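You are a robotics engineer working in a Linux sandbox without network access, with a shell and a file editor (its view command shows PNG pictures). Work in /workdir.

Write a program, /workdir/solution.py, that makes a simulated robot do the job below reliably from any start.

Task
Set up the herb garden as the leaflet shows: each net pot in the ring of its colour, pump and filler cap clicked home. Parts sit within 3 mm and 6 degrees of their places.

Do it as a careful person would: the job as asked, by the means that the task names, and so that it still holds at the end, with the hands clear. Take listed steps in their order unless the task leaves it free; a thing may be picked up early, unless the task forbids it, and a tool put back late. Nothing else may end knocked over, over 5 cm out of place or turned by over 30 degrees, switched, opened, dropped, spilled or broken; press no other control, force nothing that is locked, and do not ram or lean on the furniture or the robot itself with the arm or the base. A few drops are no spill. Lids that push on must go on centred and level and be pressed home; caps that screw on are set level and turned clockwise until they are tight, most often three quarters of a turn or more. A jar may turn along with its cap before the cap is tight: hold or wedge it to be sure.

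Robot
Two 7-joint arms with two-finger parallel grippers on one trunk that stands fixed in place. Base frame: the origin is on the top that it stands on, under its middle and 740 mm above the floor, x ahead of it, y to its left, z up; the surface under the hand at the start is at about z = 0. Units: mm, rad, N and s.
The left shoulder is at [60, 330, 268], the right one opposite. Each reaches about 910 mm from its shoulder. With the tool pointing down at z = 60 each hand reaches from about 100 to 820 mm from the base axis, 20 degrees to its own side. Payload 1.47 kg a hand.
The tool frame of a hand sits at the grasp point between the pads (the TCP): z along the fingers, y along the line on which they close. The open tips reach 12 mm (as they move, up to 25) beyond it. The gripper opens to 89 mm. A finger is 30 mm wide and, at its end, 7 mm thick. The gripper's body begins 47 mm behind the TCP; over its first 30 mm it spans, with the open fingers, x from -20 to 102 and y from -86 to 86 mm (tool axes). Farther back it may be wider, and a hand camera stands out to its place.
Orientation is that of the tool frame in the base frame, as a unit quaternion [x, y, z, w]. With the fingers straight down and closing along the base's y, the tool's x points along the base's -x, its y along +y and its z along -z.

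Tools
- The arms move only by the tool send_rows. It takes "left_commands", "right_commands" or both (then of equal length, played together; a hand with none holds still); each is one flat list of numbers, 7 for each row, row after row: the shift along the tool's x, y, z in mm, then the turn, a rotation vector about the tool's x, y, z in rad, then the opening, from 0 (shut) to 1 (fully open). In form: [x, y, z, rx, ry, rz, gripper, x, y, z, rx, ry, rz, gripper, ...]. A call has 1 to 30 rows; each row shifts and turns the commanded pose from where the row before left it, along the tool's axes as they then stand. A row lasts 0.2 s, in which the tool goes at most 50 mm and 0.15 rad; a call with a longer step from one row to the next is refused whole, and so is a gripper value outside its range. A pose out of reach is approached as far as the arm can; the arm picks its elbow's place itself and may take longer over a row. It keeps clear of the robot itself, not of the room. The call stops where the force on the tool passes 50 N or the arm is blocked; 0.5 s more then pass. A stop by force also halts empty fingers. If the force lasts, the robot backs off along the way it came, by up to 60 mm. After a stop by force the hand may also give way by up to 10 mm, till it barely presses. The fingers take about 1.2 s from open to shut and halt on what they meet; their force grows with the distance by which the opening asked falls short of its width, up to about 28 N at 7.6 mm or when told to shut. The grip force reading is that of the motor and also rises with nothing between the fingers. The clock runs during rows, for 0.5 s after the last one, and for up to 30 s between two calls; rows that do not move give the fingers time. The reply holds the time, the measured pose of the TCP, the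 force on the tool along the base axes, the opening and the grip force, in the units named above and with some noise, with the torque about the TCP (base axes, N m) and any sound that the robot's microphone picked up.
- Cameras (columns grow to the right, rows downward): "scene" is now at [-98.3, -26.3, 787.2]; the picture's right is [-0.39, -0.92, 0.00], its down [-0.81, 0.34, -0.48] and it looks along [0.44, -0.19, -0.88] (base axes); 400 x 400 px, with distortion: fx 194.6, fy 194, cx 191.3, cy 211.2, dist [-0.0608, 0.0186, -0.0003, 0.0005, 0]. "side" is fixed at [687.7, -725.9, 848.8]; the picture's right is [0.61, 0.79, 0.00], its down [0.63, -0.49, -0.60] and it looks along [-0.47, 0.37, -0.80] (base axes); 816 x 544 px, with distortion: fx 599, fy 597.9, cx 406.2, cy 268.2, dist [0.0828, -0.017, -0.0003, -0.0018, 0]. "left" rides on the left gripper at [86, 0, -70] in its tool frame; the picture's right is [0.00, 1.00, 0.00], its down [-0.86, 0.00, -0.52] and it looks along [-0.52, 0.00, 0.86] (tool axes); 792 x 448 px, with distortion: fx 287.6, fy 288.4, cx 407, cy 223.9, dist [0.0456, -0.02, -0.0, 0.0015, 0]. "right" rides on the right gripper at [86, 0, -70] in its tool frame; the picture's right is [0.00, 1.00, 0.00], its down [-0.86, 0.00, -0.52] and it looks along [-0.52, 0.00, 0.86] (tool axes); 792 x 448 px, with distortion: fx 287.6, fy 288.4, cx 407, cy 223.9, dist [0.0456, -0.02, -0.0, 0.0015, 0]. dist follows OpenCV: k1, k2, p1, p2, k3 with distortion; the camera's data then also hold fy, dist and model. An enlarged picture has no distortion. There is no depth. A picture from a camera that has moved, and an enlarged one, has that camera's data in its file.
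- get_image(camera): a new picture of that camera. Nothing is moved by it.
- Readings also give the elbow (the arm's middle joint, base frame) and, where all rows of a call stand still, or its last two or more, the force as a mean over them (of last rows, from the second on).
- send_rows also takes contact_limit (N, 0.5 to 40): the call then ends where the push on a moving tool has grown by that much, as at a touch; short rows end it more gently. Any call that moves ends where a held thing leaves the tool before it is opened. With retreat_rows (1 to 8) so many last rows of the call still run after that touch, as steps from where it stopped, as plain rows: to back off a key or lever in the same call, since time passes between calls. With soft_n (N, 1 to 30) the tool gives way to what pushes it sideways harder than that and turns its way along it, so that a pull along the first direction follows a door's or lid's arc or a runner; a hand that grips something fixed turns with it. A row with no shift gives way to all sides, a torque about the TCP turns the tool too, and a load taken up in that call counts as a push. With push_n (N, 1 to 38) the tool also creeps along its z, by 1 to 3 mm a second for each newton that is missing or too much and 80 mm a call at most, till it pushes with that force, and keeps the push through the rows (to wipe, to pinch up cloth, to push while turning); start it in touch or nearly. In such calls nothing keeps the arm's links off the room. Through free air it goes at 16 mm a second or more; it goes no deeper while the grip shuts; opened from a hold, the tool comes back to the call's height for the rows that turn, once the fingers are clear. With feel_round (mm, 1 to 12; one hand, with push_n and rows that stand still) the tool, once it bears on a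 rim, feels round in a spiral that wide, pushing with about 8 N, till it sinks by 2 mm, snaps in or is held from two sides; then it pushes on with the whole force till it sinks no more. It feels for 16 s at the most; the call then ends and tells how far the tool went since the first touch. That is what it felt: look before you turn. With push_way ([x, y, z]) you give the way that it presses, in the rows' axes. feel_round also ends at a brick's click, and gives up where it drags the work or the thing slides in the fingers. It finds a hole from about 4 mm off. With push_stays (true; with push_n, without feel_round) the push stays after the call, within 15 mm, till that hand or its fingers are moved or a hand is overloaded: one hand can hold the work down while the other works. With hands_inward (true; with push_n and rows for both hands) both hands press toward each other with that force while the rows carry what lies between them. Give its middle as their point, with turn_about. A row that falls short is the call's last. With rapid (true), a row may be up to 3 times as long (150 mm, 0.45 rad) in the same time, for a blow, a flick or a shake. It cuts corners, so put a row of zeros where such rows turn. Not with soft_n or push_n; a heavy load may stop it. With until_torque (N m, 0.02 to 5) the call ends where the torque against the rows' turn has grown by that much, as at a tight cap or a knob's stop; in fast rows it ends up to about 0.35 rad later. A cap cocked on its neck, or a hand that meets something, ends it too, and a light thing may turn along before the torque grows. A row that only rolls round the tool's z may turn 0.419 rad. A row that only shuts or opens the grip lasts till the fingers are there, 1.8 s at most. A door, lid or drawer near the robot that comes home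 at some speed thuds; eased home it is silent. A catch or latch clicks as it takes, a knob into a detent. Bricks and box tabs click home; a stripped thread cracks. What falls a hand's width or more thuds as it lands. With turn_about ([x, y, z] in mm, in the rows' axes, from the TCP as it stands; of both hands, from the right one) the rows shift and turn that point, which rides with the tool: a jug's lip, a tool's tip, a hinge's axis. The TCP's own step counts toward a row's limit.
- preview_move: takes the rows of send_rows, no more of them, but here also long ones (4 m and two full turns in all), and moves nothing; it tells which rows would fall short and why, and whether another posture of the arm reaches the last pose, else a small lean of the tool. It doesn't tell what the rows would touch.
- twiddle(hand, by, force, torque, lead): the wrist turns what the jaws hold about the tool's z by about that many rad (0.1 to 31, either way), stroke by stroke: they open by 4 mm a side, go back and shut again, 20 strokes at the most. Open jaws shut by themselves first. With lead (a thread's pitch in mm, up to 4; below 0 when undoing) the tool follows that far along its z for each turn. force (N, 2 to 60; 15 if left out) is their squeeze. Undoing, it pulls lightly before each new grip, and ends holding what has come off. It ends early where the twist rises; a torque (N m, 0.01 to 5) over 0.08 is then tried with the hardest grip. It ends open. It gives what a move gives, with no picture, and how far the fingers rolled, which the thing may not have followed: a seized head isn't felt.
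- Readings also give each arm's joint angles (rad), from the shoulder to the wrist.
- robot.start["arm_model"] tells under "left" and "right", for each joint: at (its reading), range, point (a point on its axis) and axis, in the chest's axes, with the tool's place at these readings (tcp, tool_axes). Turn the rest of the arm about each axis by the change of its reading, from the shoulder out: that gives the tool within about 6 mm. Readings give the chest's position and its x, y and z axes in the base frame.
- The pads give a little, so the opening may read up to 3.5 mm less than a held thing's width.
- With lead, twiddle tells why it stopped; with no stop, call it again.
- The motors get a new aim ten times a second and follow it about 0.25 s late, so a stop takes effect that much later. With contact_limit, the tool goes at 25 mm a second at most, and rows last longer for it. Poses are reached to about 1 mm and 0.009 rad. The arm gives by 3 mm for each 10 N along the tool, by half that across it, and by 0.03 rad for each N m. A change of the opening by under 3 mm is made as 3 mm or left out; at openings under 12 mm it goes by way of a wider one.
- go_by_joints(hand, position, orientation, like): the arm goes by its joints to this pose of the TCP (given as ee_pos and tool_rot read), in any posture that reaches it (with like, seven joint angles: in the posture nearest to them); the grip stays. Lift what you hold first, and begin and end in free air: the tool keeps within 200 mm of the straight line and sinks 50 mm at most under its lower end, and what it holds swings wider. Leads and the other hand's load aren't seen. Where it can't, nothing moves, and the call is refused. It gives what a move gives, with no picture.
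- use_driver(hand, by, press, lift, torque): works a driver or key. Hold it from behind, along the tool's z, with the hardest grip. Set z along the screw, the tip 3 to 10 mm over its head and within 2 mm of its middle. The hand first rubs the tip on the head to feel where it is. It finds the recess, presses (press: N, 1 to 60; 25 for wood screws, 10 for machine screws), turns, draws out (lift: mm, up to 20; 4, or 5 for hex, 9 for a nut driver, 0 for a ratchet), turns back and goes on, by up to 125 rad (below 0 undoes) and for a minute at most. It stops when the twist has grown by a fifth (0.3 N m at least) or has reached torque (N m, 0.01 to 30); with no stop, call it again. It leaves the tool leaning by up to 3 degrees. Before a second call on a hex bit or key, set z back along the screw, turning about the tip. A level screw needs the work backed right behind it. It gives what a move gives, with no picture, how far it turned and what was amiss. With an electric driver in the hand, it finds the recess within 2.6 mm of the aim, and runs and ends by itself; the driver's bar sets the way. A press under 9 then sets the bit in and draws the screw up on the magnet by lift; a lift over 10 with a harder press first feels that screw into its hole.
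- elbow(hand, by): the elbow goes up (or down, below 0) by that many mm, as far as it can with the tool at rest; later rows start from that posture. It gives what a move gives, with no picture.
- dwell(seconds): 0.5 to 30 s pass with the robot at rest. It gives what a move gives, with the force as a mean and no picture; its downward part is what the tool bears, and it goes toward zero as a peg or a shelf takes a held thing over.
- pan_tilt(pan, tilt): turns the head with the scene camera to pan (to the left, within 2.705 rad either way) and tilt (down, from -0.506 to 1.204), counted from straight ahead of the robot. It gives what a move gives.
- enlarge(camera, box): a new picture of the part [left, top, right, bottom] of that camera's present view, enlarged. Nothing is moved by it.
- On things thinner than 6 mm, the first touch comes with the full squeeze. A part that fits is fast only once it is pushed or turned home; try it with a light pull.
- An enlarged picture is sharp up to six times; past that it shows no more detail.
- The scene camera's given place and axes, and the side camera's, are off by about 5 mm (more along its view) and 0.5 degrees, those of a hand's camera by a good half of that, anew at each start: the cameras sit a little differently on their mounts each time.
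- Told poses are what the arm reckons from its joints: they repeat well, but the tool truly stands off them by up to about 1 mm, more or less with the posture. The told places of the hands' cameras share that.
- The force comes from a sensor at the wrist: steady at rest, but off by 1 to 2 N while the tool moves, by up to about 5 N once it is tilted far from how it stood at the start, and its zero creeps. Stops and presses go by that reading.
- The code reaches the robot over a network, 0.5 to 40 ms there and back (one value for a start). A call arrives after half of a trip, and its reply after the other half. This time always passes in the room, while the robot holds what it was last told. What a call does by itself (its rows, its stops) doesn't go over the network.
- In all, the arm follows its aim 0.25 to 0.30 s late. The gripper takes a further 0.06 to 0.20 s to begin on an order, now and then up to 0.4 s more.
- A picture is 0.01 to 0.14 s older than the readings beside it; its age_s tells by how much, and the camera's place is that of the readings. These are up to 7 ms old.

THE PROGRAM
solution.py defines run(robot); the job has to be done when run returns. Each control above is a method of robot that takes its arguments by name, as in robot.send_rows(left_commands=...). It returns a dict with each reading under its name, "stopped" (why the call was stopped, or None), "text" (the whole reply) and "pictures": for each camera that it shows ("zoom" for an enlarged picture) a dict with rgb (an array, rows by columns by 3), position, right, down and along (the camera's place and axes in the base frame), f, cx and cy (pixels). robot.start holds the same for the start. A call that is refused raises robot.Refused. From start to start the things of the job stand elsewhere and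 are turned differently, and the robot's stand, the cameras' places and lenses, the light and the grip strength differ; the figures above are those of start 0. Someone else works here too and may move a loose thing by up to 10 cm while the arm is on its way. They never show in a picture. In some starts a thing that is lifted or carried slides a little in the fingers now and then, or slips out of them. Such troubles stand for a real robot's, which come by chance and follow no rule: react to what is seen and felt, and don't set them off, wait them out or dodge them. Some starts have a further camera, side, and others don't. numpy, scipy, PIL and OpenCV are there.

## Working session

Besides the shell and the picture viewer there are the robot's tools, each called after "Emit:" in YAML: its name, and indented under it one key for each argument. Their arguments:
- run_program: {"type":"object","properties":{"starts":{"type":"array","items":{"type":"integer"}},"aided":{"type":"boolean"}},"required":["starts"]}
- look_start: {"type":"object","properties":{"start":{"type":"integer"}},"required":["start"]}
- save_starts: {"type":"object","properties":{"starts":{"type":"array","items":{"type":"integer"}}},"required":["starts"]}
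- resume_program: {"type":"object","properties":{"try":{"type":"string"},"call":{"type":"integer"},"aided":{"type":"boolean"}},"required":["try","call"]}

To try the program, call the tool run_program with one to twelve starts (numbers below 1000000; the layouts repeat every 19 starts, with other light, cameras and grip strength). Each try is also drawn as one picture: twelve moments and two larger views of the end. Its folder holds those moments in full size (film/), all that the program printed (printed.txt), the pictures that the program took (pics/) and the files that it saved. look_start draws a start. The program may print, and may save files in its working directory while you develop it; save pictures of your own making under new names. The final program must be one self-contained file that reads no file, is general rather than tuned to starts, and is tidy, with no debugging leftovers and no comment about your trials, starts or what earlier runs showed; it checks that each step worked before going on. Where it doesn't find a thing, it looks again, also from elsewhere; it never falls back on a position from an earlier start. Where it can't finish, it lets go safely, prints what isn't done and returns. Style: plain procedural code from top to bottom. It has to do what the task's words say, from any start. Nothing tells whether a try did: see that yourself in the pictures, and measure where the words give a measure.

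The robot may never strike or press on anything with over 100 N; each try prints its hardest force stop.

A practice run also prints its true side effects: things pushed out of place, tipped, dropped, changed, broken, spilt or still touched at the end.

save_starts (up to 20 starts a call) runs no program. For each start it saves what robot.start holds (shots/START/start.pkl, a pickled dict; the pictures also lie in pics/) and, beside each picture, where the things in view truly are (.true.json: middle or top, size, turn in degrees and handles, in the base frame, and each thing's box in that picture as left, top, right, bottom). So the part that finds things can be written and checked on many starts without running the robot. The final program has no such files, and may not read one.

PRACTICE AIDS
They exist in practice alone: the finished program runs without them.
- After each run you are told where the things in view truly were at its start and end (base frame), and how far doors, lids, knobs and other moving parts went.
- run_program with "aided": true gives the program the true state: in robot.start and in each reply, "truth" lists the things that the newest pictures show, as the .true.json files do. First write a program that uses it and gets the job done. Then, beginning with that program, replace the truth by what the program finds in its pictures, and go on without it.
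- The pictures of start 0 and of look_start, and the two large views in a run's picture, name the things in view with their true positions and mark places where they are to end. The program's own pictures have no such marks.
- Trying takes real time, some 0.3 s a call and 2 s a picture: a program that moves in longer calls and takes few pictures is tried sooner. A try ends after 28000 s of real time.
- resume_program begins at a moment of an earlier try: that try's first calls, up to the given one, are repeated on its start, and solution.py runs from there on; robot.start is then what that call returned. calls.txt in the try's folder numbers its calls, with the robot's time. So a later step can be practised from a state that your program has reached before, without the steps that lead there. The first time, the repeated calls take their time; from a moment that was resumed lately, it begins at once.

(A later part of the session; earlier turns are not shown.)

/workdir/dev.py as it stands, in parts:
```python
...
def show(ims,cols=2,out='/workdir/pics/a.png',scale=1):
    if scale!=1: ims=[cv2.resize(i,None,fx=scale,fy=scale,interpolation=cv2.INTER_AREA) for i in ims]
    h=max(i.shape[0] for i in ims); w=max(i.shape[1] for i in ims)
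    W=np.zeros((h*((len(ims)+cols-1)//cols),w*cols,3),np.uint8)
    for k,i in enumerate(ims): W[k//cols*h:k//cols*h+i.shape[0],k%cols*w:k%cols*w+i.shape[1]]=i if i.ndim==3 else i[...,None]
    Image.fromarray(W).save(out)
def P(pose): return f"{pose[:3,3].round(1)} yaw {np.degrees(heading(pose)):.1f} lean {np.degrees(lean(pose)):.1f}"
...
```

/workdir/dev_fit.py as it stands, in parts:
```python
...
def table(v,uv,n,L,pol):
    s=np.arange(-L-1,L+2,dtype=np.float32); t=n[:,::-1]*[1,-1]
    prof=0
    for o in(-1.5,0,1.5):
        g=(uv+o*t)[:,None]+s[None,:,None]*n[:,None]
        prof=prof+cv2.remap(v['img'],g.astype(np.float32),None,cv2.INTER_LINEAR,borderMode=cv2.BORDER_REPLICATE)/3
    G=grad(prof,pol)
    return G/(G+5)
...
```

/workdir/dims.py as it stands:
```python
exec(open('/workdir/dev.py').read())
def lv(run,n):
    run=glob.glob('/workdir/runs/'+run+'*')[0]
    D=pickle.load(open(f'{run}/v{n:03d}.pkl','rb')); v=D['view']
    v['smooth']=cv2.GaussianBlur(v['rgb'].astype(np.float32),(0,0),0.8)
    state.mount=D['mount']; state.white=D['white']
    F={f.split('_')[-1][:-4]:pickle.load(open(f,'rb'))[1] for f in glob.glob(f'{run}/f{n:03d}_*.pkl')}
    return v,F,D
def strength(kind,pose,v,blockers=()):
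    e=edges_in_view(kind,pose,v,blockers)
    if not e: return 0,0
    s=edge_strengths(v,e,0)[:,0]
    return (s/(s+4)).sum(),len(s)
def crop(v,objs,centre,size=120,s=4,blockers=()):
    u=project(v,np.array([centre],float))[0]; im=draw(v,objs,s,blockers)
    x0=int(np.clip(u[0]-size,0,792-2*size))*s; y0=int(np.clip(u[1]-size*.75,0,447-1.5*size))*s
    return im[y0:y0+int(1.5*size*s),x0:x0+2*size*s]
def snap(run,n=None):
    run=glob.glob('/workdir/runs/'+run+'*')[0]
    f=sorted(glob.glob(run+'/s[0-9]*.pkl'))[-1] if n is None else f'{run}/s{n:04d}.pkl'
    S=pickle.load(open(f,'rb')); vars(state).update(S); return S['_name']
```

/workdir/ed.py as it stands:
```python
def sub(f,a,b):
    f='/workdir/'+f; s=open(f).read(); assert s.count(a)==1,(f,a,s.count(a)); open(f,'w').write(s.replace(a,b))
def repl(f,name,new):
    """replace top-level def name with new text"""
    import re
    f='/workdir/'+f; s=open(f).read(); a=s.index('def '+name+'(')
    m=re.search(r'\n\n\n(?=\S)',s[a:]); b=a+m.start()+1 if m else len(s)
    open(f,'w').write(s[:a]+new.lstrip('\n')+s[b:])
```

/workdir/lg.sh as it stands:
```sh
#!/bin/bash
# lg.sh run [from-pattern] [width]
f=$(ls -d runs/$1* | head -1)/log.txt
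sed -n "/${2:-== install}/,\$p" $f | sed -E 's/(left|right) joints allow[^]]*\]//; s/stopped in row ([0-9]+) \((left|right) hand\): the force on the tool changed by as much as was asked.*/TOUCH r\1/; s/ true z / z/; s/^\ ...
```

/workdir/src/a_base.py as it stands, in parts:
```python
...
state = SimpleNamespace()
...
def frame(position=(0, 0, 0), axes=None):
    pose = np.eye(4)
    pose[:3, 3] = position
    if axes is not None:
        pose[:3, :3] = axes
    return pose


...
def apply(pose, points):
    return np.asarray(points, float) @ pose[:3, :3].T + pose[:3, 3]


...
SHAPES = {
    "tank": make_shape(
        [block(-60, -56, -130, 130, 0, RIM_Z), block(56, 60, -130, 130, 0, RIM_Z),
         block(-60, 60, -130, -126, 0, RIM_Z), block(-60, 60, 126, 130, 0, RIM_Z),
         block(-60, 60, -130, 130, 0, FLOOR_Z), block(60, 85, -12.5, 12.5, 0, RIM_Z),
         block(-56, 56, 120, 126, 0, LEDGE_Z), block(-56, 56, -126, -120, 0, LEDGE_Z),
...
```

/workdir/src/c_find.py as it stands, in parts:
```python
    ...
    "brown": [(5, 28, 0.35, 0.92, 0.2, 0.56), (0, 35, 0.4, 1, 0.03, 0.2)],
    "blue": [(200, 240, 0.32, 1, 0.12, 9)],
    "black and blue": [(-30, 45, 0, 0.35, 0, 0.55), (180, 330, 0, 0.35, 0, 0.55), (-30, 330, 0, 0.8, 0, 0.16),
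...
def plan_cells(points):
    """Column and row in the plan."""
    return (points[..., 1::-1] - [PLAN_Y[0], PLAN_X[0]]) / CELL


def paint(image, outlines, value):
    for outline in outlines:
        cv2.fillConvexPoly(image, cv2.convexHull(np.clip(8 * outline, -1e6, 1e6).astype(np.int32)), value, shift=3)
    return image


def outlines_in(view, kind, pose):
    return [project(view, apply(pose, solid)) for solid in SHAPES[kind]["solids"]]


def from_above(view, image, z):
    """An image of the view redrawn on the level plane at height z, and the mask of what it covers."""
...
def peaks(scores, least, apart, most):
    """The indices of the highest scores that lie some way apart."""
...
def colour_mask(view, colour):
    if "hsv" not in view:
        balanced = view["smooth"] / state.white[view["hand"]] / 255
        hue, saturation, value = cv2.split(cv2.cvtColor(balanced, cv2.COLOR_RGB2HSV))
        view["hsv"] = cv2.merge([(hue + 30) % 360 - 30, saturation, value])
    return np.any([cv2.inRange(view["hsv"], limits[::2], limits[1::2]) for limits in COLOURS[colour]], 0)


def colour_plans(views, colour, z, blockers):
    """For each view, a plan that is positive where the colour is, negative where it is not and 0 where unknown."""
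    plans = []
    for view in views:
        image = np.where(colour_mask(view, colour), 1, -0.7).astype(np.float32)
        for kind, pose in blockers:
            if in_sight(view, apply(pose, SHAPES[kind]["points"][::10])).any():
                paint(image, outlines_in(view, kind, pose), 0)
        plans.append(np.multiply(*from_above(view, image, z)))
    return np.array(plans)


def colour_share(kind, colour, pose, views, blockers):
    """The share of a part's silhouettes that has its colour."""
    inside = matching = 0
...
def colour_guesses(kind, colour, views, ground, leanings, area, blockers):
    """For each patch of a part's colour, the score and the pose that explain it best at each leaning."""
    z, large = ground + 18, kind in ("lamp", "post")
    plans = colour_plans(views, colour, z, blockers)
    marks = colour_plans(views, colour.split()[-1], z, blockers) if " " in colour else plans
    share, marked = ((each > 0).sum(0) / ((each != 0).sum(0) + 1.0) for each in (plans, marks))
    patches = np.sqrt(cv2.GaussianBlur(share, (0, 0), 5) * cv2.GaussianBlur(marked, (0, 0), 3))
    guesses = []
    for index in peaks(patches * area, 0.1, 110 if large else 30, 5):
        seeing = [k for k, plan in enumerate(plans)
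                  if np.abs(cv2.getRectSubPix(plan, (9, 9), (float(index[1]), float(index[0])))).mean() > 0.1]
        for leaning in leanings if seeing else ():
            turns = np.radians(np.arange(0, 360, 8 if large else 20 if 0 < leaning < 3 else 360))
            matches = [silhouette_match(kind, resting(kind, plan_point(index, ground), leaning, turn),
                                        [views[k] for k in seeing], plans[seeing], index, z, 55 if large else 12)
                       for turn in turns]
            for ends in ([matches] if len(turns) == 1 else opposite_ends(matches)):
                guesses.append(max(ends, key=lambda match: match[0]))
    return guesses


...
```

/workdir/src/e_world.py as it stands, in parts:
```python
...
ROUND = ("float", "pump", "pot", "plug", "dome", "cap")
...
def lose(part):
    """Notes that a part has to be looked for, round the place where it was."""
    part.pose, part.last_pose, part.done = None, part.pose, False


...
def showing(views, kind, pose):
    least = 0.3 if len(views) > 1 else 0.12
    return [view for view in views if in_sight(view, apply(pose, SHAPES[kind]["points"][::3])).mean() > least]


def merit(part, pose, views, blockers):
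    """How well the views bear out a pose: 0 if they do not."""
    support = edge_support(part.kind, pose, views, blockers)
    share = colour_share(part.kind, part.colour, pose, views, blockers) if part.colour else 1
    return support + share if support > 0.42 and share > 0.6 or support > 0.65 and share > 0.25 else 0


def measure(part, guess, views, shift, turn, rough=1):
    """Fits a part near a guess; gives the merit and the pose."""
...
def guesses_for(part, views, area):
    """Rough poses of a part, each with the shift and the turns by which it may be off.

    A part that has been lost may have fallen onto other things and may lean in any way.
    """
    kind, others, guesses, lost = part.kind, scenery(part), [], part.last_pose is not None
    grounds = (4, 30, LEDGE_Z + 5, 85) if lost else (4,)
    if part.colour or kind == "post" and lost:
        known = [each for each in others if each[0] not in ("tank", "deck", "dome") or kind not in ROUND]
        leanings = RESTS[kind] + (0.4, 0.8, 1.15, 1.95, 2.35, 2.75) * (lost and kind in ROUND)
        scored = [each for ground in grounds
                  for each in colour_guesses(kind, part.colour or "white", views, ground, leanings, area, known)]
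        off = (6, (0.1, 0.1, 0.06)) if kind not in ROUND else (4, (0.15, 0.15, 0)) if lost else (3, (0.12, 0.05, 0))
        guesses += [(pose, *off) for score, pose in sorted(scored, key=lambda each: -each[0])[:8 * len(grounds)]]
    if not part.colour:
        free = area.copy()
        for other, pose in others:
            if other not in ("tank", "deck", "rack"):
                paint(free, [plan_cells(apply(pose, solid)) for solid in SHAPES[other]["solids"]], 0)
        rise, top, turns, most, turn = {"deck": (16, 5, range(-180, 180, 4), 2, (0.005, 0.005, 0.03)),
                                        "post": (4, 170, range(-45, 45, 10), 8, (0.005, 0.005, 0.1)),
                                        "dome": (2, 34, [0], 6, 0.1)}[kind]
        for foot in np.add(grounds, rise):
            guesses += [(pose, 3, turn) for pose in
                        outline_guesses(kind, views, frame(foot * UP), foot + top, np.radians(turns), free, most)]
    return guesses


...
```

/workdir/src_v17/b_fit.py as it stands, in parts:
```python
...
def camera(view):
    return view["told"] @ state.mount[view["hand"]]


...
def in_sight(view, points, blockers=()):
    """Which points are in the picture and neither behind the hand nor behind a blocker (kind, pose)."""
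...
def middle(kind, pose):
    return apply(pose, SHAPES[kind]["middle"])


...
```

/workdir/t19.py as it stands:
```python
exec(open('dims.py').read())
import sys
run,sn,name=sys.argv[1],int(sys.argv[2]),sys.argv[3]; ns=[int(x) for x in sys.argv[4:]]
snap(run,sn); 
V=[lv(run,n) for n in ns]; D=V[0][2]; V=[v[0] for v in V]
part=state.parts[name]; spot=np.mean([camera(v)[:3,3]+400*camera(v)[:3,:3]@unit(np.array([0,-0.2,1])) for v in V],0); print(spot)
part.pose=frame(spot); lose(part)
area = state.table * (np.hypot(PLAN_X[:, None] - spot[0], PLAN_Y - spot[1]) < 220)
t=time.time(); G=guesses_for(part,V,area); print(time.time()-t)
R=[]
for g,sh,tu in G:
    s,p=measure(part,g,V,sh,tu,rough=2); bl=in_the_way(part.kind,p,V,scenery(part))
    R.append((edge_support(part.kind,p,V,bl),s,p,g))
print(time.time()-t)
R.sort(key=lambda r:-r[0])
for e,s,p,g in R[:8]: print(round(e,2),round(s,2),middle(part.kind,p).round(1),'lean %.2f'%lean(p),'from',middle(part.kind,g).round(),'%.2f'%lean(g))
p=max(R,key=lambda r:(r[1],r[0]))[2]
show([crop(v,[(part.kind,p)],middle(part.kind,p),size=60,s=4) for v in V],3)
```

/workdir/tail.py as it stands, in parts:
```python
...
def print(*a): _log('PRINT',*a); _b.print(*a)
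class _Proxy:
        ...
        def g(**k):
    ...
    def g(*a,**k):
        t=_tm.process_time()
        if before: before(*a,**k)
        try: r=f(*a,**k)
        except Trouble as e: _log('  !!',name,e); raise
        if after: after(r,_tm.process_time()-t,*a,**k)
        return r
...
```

View /workdir/pics/a.png

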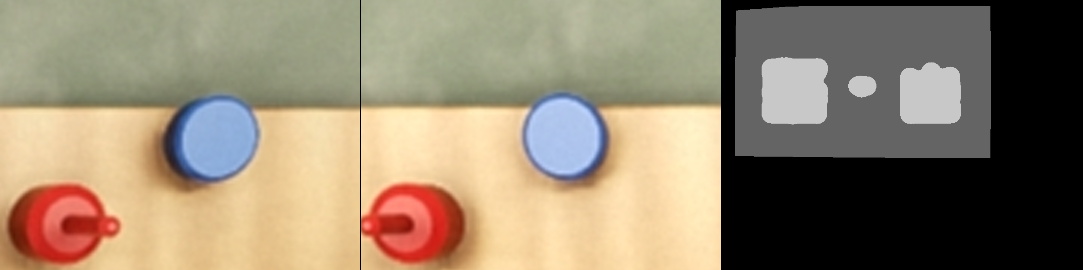

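```bash
cd /workdir && python - <<'E'
from ed import sub
sub('src/c_find.py','"blue": [(200, 240, 0.32, 1, 0.12, 9)],','"blue": [(200, 240, 0.32, 1, 0.12, 9), (205, 235, 0.22, 1, 0.7, 9)],')
sub('src/e_world.py',"return support + share if support > 0.42 and share > 0.6 or support > 0.65 and share > 0.25 else 0","return support + share if support > 0.42 and share > 0.25 and 1.5 * support + share > 1.23 else 0")
E
./lg.sh 019_start1 "install orange" 170 | head -40; python ov.py 019_start1 57 58 59 60
```

```text
280 == install orange pot
282 plan orange pot [179.6, 2.1, 0.0] yaw 0.0 lean 0.0 -> left w 42 pitch 0.00 polar [349.03, -1.22, 59.07, 0.73, -0.0, -0.0] rest None 2.1s
285 v56 orange pot e0.94 m1.93 [179.9, 2.9, 0.1] yaw 151.7 lean 0.7 | err [-1.2, 0.1, 0.1] z[0.0, 44.0] tilt 0
290 PRINT the fingers did not close on the orange pot
292 plan orange pot [179.9, 2.9, 0.1] yaw 151.7 lean 0.7 -> left w 42 pitch 0.00 polar [347.68, -1.22, 59.18, 0.48, 0.0, -0.01] rest None 2.1s
295 v57 orange pot e0.03 m0.00 [176.4, 3.5, 0.4] yaw 137.7 lean 4.4 | err [85.0, 18.7, 0.3] z[0.0, 44.0] tilt 0
295 PRINT the orange pot is not where it was
304 search orange pot None 4.0s
342 search orange pot None 5.4s
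382 search orange pot [-66.5, -103.6, 126.9] yaw 179.6 lean 139.0 7.4s
386 plan orange pot [-66.5, -103.6, 126.9] yaw 179.6 lean 139.0 -> left w 42 pitch 1.25 polar [450.33, -1.76, 106.74, 1.63, -1.21, 0.36] rest [480.0, 170.0, -0.0] yaw -90
390 v85 orange pot e0.43 m0.00 [-72.5, -107.9, 126.8] yaw -34.9 lean 139.6 | err [-148.2, -91.8, 88.1] z[0.0, 44.0] tilt 0
390 PRINT the orange pot is not where it was
394 preview fall short: row 8, 9 (row 8: the arm would meet the robot's body; short by 18.0 mm and 0.017 rad; another posture of the arm reach
395 preview fall short: row 9, 10, 11 (row 9: the arm would meet the robot's body; short by 18.0 mm and 0.017 rad; another posture of the arm 
396 preview fall short: row 8, 9 (row 8: the arm would meet the robot's body; short by 18.0 mm and 0.017 rad; another posture of the arm reach
400 preview fall short: row 3, 4 (row 3: the arm would meet the robot's body; short by 20.0 mm and 0.401 rad; no clear posture reaches the las
401 preview fall short: row 4, 5, 6 (row 4: the arm would meet the robot's body; short by 20.0 mm and 0.401 rad; no clear posture reaches the 
402 preview fall short: row 3, 4 (row 3: the arm would meet the robot's body; short by 20.0 mm and 0.401 rad; no clear posture reaches the las
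403 preview fall short: row 3, 4 (row 3: the arm would meet the robot's body; short by 17.0 mm and 0.367 rad; no clear posture reaches the las
404 preview fall short: row 4, 5, 6 (row 4: the arm would meet the robot's body; short by 17.0 mm and 0.367 rad; no clear posture reaches the 
405 preview fall short: row 3, 4 (row 3: the arm would meet the robot's body; short by 17.0 mm and 0.367 rad; no clear posture reaches the las
406 preview fall short: row 3, 4 (row 3: the arm would meet the robot's body; short by 15.0 mm and 0.314 rad; no clear posture reaches the las
407 preview fall short: row 4, 5, 6 (row 4: the arm would meet the robot's body; short by 15.0 mm and 0.314 rad; no clear posture reaches the 
408 preview fall short: row 3, 4 (row 3: the arm would meet the robot's body; short by 15.0 mm and 0.314 rad; no clear posture reaches the las
409 preview fall short: row 3, 4 (row 3: the arm would meet the robot's body; short by 13.0 mm and 0.279 rad; no clear posture reaches the las
410 preview fall short: row 4, 5, 6 (row 4: the arm would meet the robot's body; short by 13.0 mm and 0.279 rad; no clear posture reaches the 
411 preview fall short: row 3, 4 (row 3: the arm would meet the robot's body; short by 13.0 mm and 0.279 rad; no clear posture reaches the las
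411 !! travel the right hand has no free way
412 preview fall short: row 3, 4, 5, 6 (row 3: the arm would meet the robot's body; short by 18.0 mm and 0.419 rad; another posture of the arm
413 preview fall short: row 4, 5, 6, 7, 8 (row 4: the arm would meet the robot's body; short by 18.0 mm and 0.419 rad; another posture of the 
414 preview fall short: row 3, 4, 5, 6 (row 3: the arm would meet the robot's body; short by 18.0 mm and 0.419 rad; another posture of the arm
415 preview fall short: row 3, 4, 5, 6 (row 3: the arm would meet the robot's body; short by 15.0 mm and 0.367 rad; another posture of the arm
416 preview fall short: row 4, 5, 6, 7, 8 (row 4: the arm would meet the robot's body; short by 15.0 mm and 0.367 rad; another posture of the 
417 preview fall short: row 3, 4, 5, 6 (row 3: the arm would meet the robot's body; short by 15.0 mm and 0.367 rad; another posture of the arm
418 preview fall short: row 3, 4, 5, 6 (row 3: the arm would meet the robot's body; short by 13.0 mm and 0.314 rad; another posture of the arm
419 preview fall short: row 4, 5, 6, 7, 8 (row 4: the arm would meet the robot's body; short by 13.0 mm and 0.314 rad; another posture of the 
420 preview fall short: row 3, 4, 5, 6 (row 3: the arm would meet the robot's body; short by 13.0 mm and 0.314 rad; another posture of the arm
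421 preview fall short: row 3, 4, 5, 6 (row 3: the arm would meet the robot's body; short by 11.0 mm and 0.279 rad; another posture of the arm
422 preview fall short: row 4, 5, 6, 7, 8 (row 4: the arm would meet the robot's body; short by 11.0 mm and 0.279 rad; another posture of the 
```

View /workdir/pics/a.png

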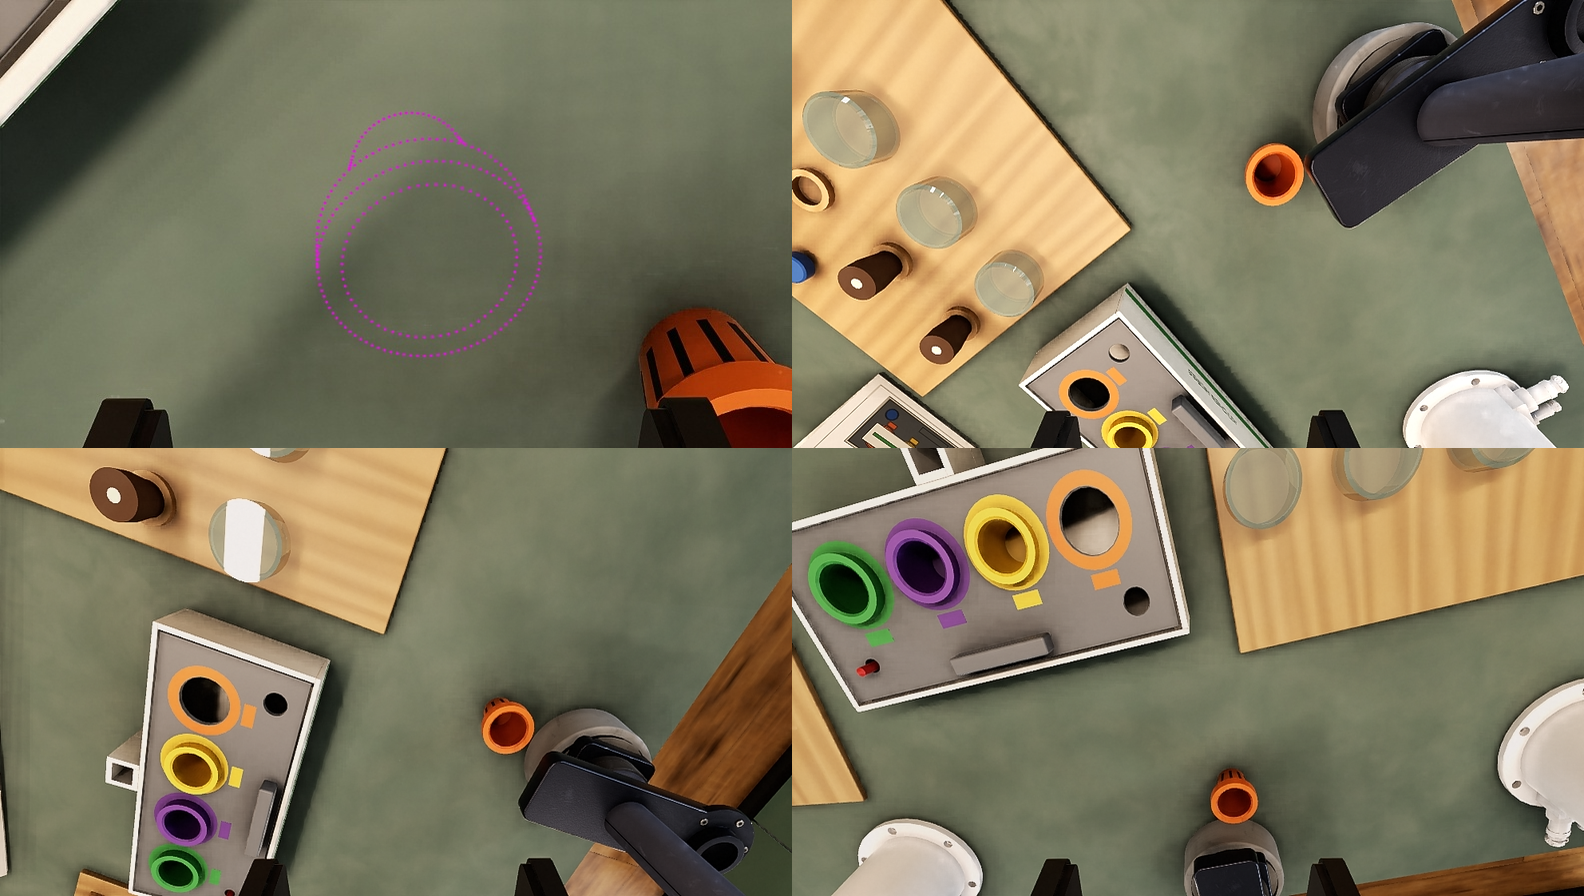

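```bash
cd /workdir && cat > /tmp/t.py <<'E'
exec(open('dims.py').read())
snap('019_start1',280)
V=[lv('019_start1',n)[0] for n in (58,59,60)]
part=state.parts['orange pot']; lose(part)
print(state.table[int((92+60)/2),int((820-15)/2)], state.bare[int((92+60)/2),int((820-15)/2)])
p=frame((92,-15,0)); s,p=measure(part,p,V,4,0.1,rough=2); print(s,P(p),len(showing(V,'pot',p)))
G=guesses_for(part,V,state.table)
print([middle('pot',g[0]).round().astype(int).tolist() for g in G])
v=V[0]; m=colour_mask(v,'orange')
show([cv2.resize((state.table*100+state.boards*100).astype(np.uint8),None,fx=.9,fy=.9)]+[colour_mask(v,'orange').astype(np.uint8)*255 for v in V],2,scale=0.6)
E
python /tmp/t.py
```

```text
1 1
1.5957250521727628 [ 90.3 -15.9   0.1] yaw 0.0 lean 0.8 3
[[-56, -272, 55], [-56, -258, 55], [-56, -244, 58], [-56, -274, 61], [-56, -260, 52], [-56, -274, 55], [-56, -256, 61], [-58, -244, 55], [-58, -244, 61], [-58, -244, 55], [-58, -244, 61], [-56, -262, 58], [-58, -244, 55], [-58, -244, 58], [-58, -244, 52], [-56, -254, 55], [-56, -270, 49], [-56, -268, 51], [-58, -240, 58], [-58, -244, 55], [-56, -262, 58], [-58, -240, 51], [-58, -244, 49], [-58, -230, 58], [-56, -274, 51], [-56, -270, 49], [-56, -274, 58], [-58, -240, 58], [-58, -244, 49], [-60, -78, 110], [-60, -82, 116], [-60, -66, 116]]
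```

View /workdir/pics/a.png

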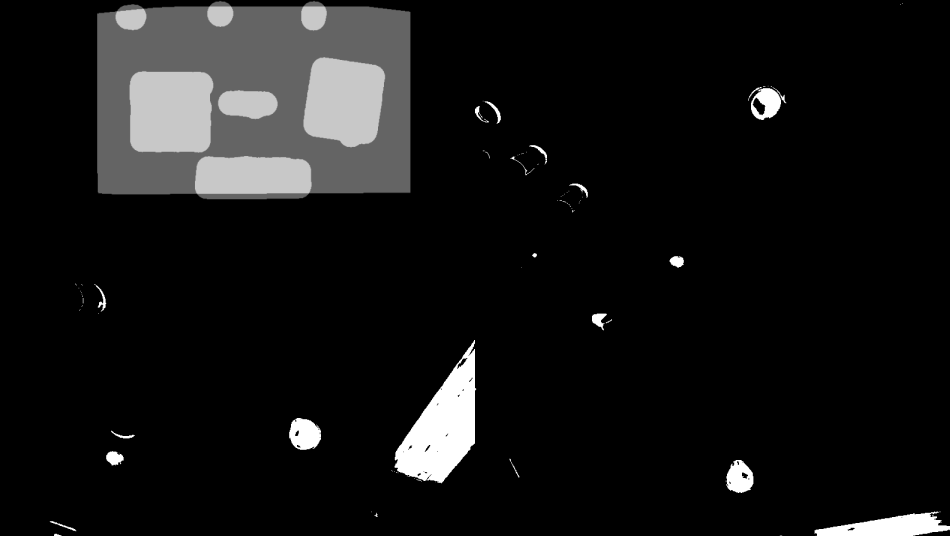

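```bash
cd /workdir && python - <<'E'
from ed import sub,repl
repl('src/c_find.py','colour_plans','''def colour_plans(views, colour, z, blockers):
    """For each view, a plan that is positive where the colour is, negative where it is not and 0 where unknown."""
    plans = []
    for view in views:
        image = np.where(colour_mask(view, colour), 1, -0.7).astype(np.float32)
        for kind, pose in blockers:
            if in_sight(view, apply(pose, SHAPES[kind]["points"][::10])).any():
                paint(image, outlines_in(view, kind, pose), 0)
        eye = camera(view)[:3, 3]
        shrink = cv2.getRotationMatrix2D(tuple(plan_cells(eye)), 0, 1 - z / eye[2])
        over_table = cv2.warpAffine(state.table, shrink, state.table.shape[::-1])
        plans.append(np.multiply(*from_above(view, image, z)) * over_table)
    return np.array(plans)
''')
sub('src/c_find.py','''    patches = np.sqrt(cv2.GaussianBlur(share, (0, 0), 5) * cv2.GaussianBlur(marked, (0, 0), 3))
    guesses = []
    for index in peaks(patches * area, 0.1, 110 if large else 30, 5):
''','''    patches = np.maximum(0, cv2.GaussianBlur(share, (0, 0), 5) - (not large) * cv2.GaussianBlur(share, (0, 0), 16))
    patches = np.sqrt(patches * (cv2.GaussianBlur(marked, (0, 0), 3) + 0.03))
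    guesses = []
    for index in peaks(patches * area, 0.08, 110 if large else 30, 5):
''')
sub('src/e_world.py','''        known = [each for each in others if each[0] not in ("tank", "deck", "dome") or kind not in ROUND]
''','''        open_to = ("tank", "dome") if kind == "pump" else ("tank", "deck", "dome") if kind in ROUND else ()
        known = [each for each in others if each[0] not in open_to]
''')
E
sed -i 's/^part=state.parts\[.orange pot.\].*/part=state.parts["orange pot"]; lose(part); print(search(part,V,state.table),P(part.pose)); exit()/' /tmp/t.py; python /tmp/t.py; python t19.py 018_start1 113 pump 33 34 35 | tail -8 | head -4
python t20.py 019_start7 019_start0 019_start1 019_start2 & python t20.py 019_start3 019_start4 017_start5; wait
```

```text
True [ 90.  -15.8   0. ] yaw -0.0 lean 0.0
0.78 1.74 [511.7 -97.8  18.5] lean 2.27 from [516. -94.  21.] 2.35
0.77 1.74 [511.7 -97.8  18.5] lean 2.26 from [514. -96.  21.] 1.95
0.77 1.74 [511.7 -97.8  18.5] lean 2.26 from [514. -96.  21.] 1.95
0.43 1.33 [425.3  58.4 103.1] lean 3.06 from [432.  60. 105.] 2.75
019_start7 31s cap [489, -498, 18] 4 | pump [446, -396, 24] 91
019_start3 32s cap [447, -186, 17] 0 | pump [447, -87, 24] 90
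019_start0 31s cap [469, -517, 17] 0 | pump [472, -450, 24] 91
019_start4 31s cap [475, -431, 17] 0 | pump [442, -344, 24] 90
019_start1 28s cap [460, -199, 17] 0 | pump [449, -76, 24] 91
017_start5 34s cap [414, -178, 17] 0 | pump [414, -27, 28] 0
019_start2 20s cap [497, -232, 17] 0 | pump [465, -77, 28] 0
```

```bash
cd /workdir && grep -n "over_table\|open_to\|0.03))" src/*.py | head; ./lg.sh 019_start1 "install deck" 190 | sed -n '1,32p'
```

```text
src/c_find.py:122:        over_table = cv2.warpAffine(state.table, shrink, state.table.shape[::-1])
src/c_find.py:123:        plans.append(np.multiply(*from_above(view, image, z)) * over_table)
src/c_find.py:166:    patches = np.sqrt(patches * (cv2.GaussianBlur(marked, (0, 0), 3) + 0.03))
src/e_world.py:96:        open_to = ("tank", "dome") if kind == "pump" else ("tank", "deck", "dome") if kind in ROUND else ()
src/e_world.py:97:        known = [each for each in others if each[0] not in open_to]
src/e_world.py:108:        rise, top, turns, most, turn = {"deck": (16, 5, range(-180, 180, 4), 2, (0.005, 0.005, 0.03)),
src/e_world.py:136:            pose = fit("tank", pose, seeing, doubt((3, 3, 0), (0, 0, 0.03)), rough=2)
162 == install deck
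164 plan deck [234.4, 465.0, 20.5] yaw -8.5 lean 0.0 -> left w 11.2 pitch -0.25 polar [197.69, 0.84, 59.25, 0.58, -0.14, 0.21] rest None 0.1s
167 v38 deck e0.89 m1.89 [234.6, 465.2, 20.6] yaw -8.6 lean 0.1 | err [-1.4, 1.2, -0.2] z[20.0, 43.0] tilt 0
170 jaws 1.2 -> 12.0 27.4
176 v39 in hand e0.85 d [0.3 0.6 0.1] [ 2.  3. -1.] | err [-0.4, 1.9, 0.8] z[124.0, 147.0] tilt 0
176 v39 tank e0.88 m1.88 [305.0, 119.1, -0.9] yaw -0.0 lean 0.0 
179 lower off [ 0.36 -0.42  8.97] F [3.6, -0.7, -2.2] 
180 rows {'push_n': 5} pos [261.0, 124.2, 100.4] F [0.7, -0.6, 2.5] w 12.0 | 
181 rows {'push_n': 8, 'feel_round': 4} pos [262.2, 123.2, 91.0] F [1.3, 0.2, 1.2] w 12.0 |  went: [1.4, -0.7, -8.8] stopped in row 3 (left hand): it sank and bears again, or is held from tw
184 v40 tank e0.74 m1.74 [304.7, 121.3, -0.5] yaw 0.1 lean 0.0 
184 v40 deck e0.52 m1.52 [304.7, 118.7, 54.8] yaw 0.3 lean 4.7 | err [-1.2, 3.6, 3.0] z[38.0, 87.0] tilt 6
184 v40 deck e0.84 m1.84 [305.4, 116.7, 52.0] yaw 0.2 lean 5.8 | err [-0.6, 1.9, 0.2] z[38.0, 87.0] tilt 6
184 seated deck False [ 0.7 -3.5 -3.5] lean 5.8
186 plan deck [305.4, 116.7, 52.0] yaw 0.2 lean 5.8 -> left w 11.2 pitch -0.45 polar [298.13, -0.83, 93.0, -0.74, 0.23, 0.26] rest None 0.2s
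189 v41 deck e0.81 m1.81 [305.6, 115.3, 51.8] yaw 0.0 lean 6.0 | err [-0.4, 0.5, 0.0] z[38.0, 87.0] tilt 6
192 jaws 1.2 -> 12.0 28.2
197 v42 in hand e0.78 d [ 1.1  0.3 -0.4] [-2.  0.  4.] | err [-1.0, 0.2, 0.1] z[124.0, 148.0] tilt 0
197 v42 tank e0.91 m1.91 [304.4, 121.3, -1.0] yaw 0.1 lean 0.0 
200 lower off [-0.13 -0.73  5.1 ] F [0.1, -0.6, 0.7] 
201 lower 8 1.5 off [-0.13 -0.53  5.2 ] F [0.0, -0.7, 0.7] 
204 v43 tank e0.82 m1.82 [304.8, 120.3, -0.6] yaw 0.1 lean 0.0 
204 v43 deck e0.34 m0.00 [306.0, 123.6, 56.4] yaw -0.3 lean 2.9 | err [0.4, 1.5, -4.4] z[56.0, 87.0] tilt 2
204 v43 deck e0.81 m1.81 [304.6, 122.5, 60.2] yaw 0.4 lean 1.8 | err [-0.4, 0.1, -0.5] z[56.0, 87.0] tilt 2
204 seated deck False [-0.2  1.9  4.8] lean 1.8
206 plan deck [304.6, 122.5, 60.2] yaw 0.4 lean 1.8 -> left w 11.2 pitch 0.00 polar [289.7, -0.81, 96.03, -0.76, 0.02, 0.02] rest None 0.4s
209 v44 deck e0.83 m1.83 [304.2, 123.0, 60.2] yaw 0.4 lean 1.9 | err [-0.8, 0.7, -0.5] z[56.0, 87.0] tilt 2
212 jaws 1.2 -> 12.0 27.9
217 v45 in hand e0.84 d [ 1.3  0.5 -0. ] [2. 3. 6.] | err [-0.8, 1.1, 0.2] z[123.0, 148.0] tilt 0
217 v45 tank e0.86 m1.86 [304.4, 121.2, -0.9] yaw 0.1 lean 0.0 
220 lower off [-0.46 -0.96  0.93] F [-0.1, -0.1, 2.2] 
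223 v46 tank e0.93 m1.93 [304.5, 120.9, -0.7] yaw 0.1 lean 0.0 
223 v46 deck e0.84 m1.84 [304.8, 121.6, 55.8] yaw 0.2 lean 0.1 | err [-0.3, 0.6, -0.9] z[56.0, 79.0] tilt 0
```

```bash
cd /workdir && for r in 016_start0 016_start3 016_start5 017_start0 017_start3 017_start5 018_start0 018_start2 018_start3 018_start4 018_start7 019_start2; do echo "--- $r"; ./lg.sh $r "install deck" 150 | sed -n '1,/install .* pot/p' | grep -E "in hand|tank e|lower|seated" | head -5; done
```

```text
--- 016_start0
--- 016_start3
--- 016_start5
--- 017_start0
--- 017_start3
--- 017_start5
151 v36 in hand e0.85 d [ 0.2  1.2 -0.1] [ 3.  2. -2.] | err [-0.3, -0.1, 0.3] z[123.0, 148.0] tilt 0
151 v36 tank e0.89 m1.89 [255.3, 169.7, -0.0] yaw -0.1 lean 0.0 
154 lower off [ 0.72 -0.55  7.74]
159 v37 tank e0.77 m1.77 [254.9, 169.4, -0.1] yaw -0.1 lean 0.0 
159 seated deck True [-0.5 -0.7  0.3] lean 0.6
--- 018_start0
--- 018_start2
--- 018_start3
--- 018_start4
--- 018_start7
--- 019_start2
149 v37 in hand e0.80 d [0.5 0.4 0. ] [ 6. -2. -0.] | err [0.2, 0.3, -0.0] z[122.0, 147.0] tilt 0
149 v37 tank e0.91 m1.91 [306.4, 118.2, -1.1] yaw -0.2 lean 0.0 
152 lower off [-0.21 -0.25  6.09] F [0.6, 0.0, -1.4] 
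154 lower 8 1.5 off [ 0.49 -0.05  5.59] F [-0.3, 0.4, -0.2] 
157 v38 tank e0.84 m1.84 [306.6, 119.8, 0.3] yaw -0.1 lean 0.0 
```

```bash
cd /workdir && for r in 015_start2 017_start5 019_start2 019_start1; do echo "--- $r"; ./lg.sh $r "install post" 200 | sed -n '1,/install \(lamp\|dome\)/p' | grep -vE "preview" | head -22; done
```

```text
--- 015_start2
494 == install post
499 plan post [438.5, 329.0, 5.8] yaw 5.7 lean 0.0 -> left w 16 pitch 0.00 polar [378.51, -0.0, 172.19, 0.1, -0.0, -0.0] rest None 0.1s
502 v88 post e0.93 m1.93 [438.0, 329.7, 6.7] yaw 5.7 lean 0.1 | err [0.0, -0.2, -1.3] z[8.0, 178.0] tilt 0
505 jaws 6.0 -> 16.0 22.5
510 v89 in hand e0.84 d [ 1.4 -0.7 -3. ] [ 3.  0. -1.] | err [-0.0, -0.5, 2.2] z[86.0, 256.0] tilt 0
510 v89 tank e0.64 m1.64 [307.1, 119.1, -0.6] yaw 0.0 lean 0.0 
513 lower off [ 0.15 -0.09 14.65]
514 rows {'push_n': 15} pos [380.2, 118.1, 185.4] F [-1.7, 4.3, 14.3] w 16.0 | 
518 v90 tank e0.70 m1.70 [307.3, 118.7, -0.4] yaw 0.0 lean 0.1 
518 v90 post e0.62 m1.62 [386.1, 118.2, 9.9] yaw -0.7 lean 3.9 | err [1.3, -0.9, -10.3] z[20.0, 190.0] tilt 0
518 v90 post e0.85 m1.85 [381.2, 118.8, 19.2] yaw 0.1 lean 0.6 | err [1.4, -1.0, -0.8] z[20.0, 190.0] tilt 0
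518 seated post False [ 0.7   0.31 11.62] lean 0.6
520 plan post [381.2, 118.8, 19.2] yaw 0.1 lean 0.6 -> left w 16 pitch 0.00 polar [382.82, -0.58, 185.62, 0.58, 0.0, -0.01] rest None 0.1s
523 v91 post e0.87 m1.87 [380.0, 119.2, 19.0] yaw 0.1 lean 0.3 | err [0.5, -0.6, -1.0] z[20.0, 190.0] tilt 0
526 jaws 6.0 -> 16.0 24.8
531 v92 in hand e0.63 d [ 1.4 -0.5  2.5] [ 6. 62. -2.] | err [1.0, -0.1, -3.8] z[87.0, 257.0] tilt 0
531 v92 tank e0.65 m1.65 [307.3, 118.8, -0.6] yaw 0.0 lean 0.0 
534 lower off [ 0.34 -0.21 52.49]
535 rows {'push_n': 15} pos [386.3, 118.0, 228.0] F [0.4, 2.4, 14.5] w 16.0 | 
539 v93 tank e0.71 m1.71 [307.5, 119.3, -0.4] yaw 0.0 lean 0.0 
539 v93 post e0.40 m0.00 [381.6, 117.5, 6.9] yaw 1.9 lean 1.7 | err [-56.9, -11.5, 44.9] z[-1.0, 94.0] tilt 118
539 v93 post e0.36 m0.00 [385.5, 116.8, 59.5] yaw 0.5 lean 2.3 | err [-56.7, -12.7, 97.4] z[-1.0, 94.0] tilt 118
--- 017_start5
476 == install post
480 plan post [413.7, 360.6, 6.6] yaw 2.2 lean 0.0 -> left w 16 pitch 0.00 polar [355.04, 0.09, 172.98, -0.05, -0.0, 0.0] rest None 0.7s
483 v83 post e0.95 m1.95 [414.3, 361.1, 7.0] yaw 2.1 lean 0.1 | err [-0.7, 0.2, -1.0] z[8.0, 178.0] tilt 0
486 jaws 6.0 -> 16.0 25.0
491 v84 in hand e0.86 d [ 1.5  0.4 -0.9] [ 4. -4. -1.] | err [-1.3, 0.4, -0.0] z[86.0, 256.0] tilt 0
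491 v84 tank e0.67 m1.67 [255.1, 169.4, -0.3] yaw -0.1 lean 0.0 
494 lower off [ 0.8  -0.27  0.08]
497 v85 tank e0.71 m1.71 [255.3, 169.4, -0.2] yaw -0.1 lean 0.0 
497 v85 post e0.85 m1.85 [327.9, 169.2, 19.6] yaw 0.1 lean 0.2 | err [-1.0, 0.4, -0.4] z[20.0, 190.0] tilt 0
497 v85 post e0.63 m1.63 [335.4, 170.0, 17.6] yaw -0.4 lean 3.0 | err [2.0, 0.7, -2.5] z[20.0, 190.0] tilt 0
497 seated post True [ 0.3  0.  -0.3] lean 0.2
497 == install lamp
--- 019_start2
613 == install post
618 plan post [438.1, 329.0, 8.0] yaw 6.3 lean 0.0 -> left w 16 pitch 0.00 polar [378.06, -0.0, 174.44, 0.11, 0.0, -0.0] rest None 3.1s
622 v96 post e0.93 m1.93 [438.3, 329.4, 8.5] yaw -174.3 lean 0.0 | err [0.3, -0.6, 0.5] z[8.0, 178.0] tilt 0
625 jaws 6.0 -> 16.0 24.7
630 v97 in hand e0.85 d [ 1.2 -0.8 -0.6] [ 2. -3.  1.] | err [0.2, -0.1, 0.6] z[86.0, 256.0] tilt 0
630 v97 tank e0.65 m1.65 [306.6, 119.6, -0.5] yaw -0.1 lean 0.0 
633 lower off [0.61 0.15 1.58] F [0.0, 1.0, -0.4] 
636 v98 tank e0.57 m1.57 [306.7, 119.3, -0.4] yaw -0.1 lean 0.0 
636 v98 post e0.84 m1.84 [380.0, 118.9, 19.8] yaw 0.0 lean 1.2 | err [1.3, -1.0, -0.2] z[20.0, 190.0] tilt 0
636 v98 post e0.78 m1.78 [384.5, 119.4, 20.0] yaw 179.6 lean 2.0 | err [3.5, -0.7, -0.0] z[20.0, 190.0] tilt 0
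636 seated post True [ 0.1 -0.2  0.2] lean 1.2
636 == install dome 1?
--- 019_start1
719 == install post
723 plan post [412.3, 337.5, 8.3] yaw -9.3 lean 0.0 -> left w 16 pitch 0.00 polar [352.42, 0.02, 174.65, -0.18, -0.0, 0.0] rest None 3.3s
726 v143 post e0.93 m1.93 [412.4, 337.0, 8.7] yaw 171.5 lean 0.2 | err [-0.2, -0.0, 0.7] z[8.0, 178.0] tilt 0
729 jaws 6.0 -> 16.0 24.7
734 v144 in hand e0.85 d [1.4 0.3 0.2] [-1.  3. -0.] | err [-0.5, 0.8, 0.9] z[84.0, 254.0] tilt 0
734 v144 tank e0.70 m1.70 [304.7, 120.8, -0.1] yaw 0.2 lean 0.0 
737 lower off [-0.53  0.05 44.39] F [0.4, 0.1, 1.1] 
738 rows {'push_n': 5} pos [375.9, 121.6, 230.2] F [0.0, 0.3, 4.4] w 16.0 | 
739 rows {'push_n': 8, 'feel_round': 4} pos [375.2, 121.5, 228.7] F [-0.8, -1.3, 7.1] w 16.0 |  went: [-0.5, 0.0, -1.4]
743 v145 in hand e0.85 d [-1.9 -0.1 -1.7] [  3. -36.  -0.] | err [-0.4, 0.3, 1.2] z[87.0, 258.0] tilt 2
743 v145 tank e0.76 m1.76 [304.9, 120.8, 0.0] yaw 0.1 lean 0.0 
746 lower off [-0.58  0.39 44.42] F [0.6, -0.1, 0.7] 
747 rows {'push_n': 5} pos [375.1, 121.7, 228.7] F [-0.4, 0.4, 4.0] w 16.0 | 
748 rows {'push_n': 8, 'feel_round': 4} pos [374.9, 121.9, 227.3] F [0.4, -1.9, 7.4] w 16.0 |  went: [-0.3, 0.0, -1.4]
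752 v146 in hand e0.84 d [-2.6  0.1 -1.4] [ -2. -42.  -0.] | err [-0.0, 0.4, 1.0] z[87.0, 258.0] tilt 2
752 v146 tank e0.71 m1.71 [304.7, 120.7, 0.1] yaw 0.1 lean 0.0 
755 lower off [-0.4   0.32 44.24] F [0.0, -0.1, 0.7] 
756 rows {'push_n': 5} pos [374.8, 121.4, 227.2] F [-0.4, 0.6, 4.1] w 16.0 | 
757 rows {'push_n': 8, 'feel_round': 4} pos [374.6, 121.1, 225.9] F [-0.8, -0.8, 8.1] w 16.0 |  went: [-0.3, -0.1, -1.2]
760 PRINT the post does not go in
763 v147 in hand e0.87 d [-0.9 -0.1  1.1] [  3. -15.   4.] | err [0.3, 0.2, 0.4] z[36.0, 206.0] tilt 2
766 lower off [1.66 0.76 5.51] F [0.4, 0.0, 0.1] 
```

```bash
cd /workdir && cat > /tmp/t.py <<'E'
exec(open('dims.py').read())
ims=[]
for run,n in (('019_start1',144),('017_start5',84),('019_start2',97)):
    v,F,D=lv(run,n); print(v['f'])
    c=apply(F['tank'],[72.5,0,75])
    ims+=[crop(v,[],c,size=64,s=4),crop(v,[('post',F['post']),('tank',F['tank'])],c,size=64,s=4)]
show([ims[k] for k in (0,2,4,1,3,5)],3)
E
python /tmp/t.py
```

```text
469.9
466.7
474.8
```

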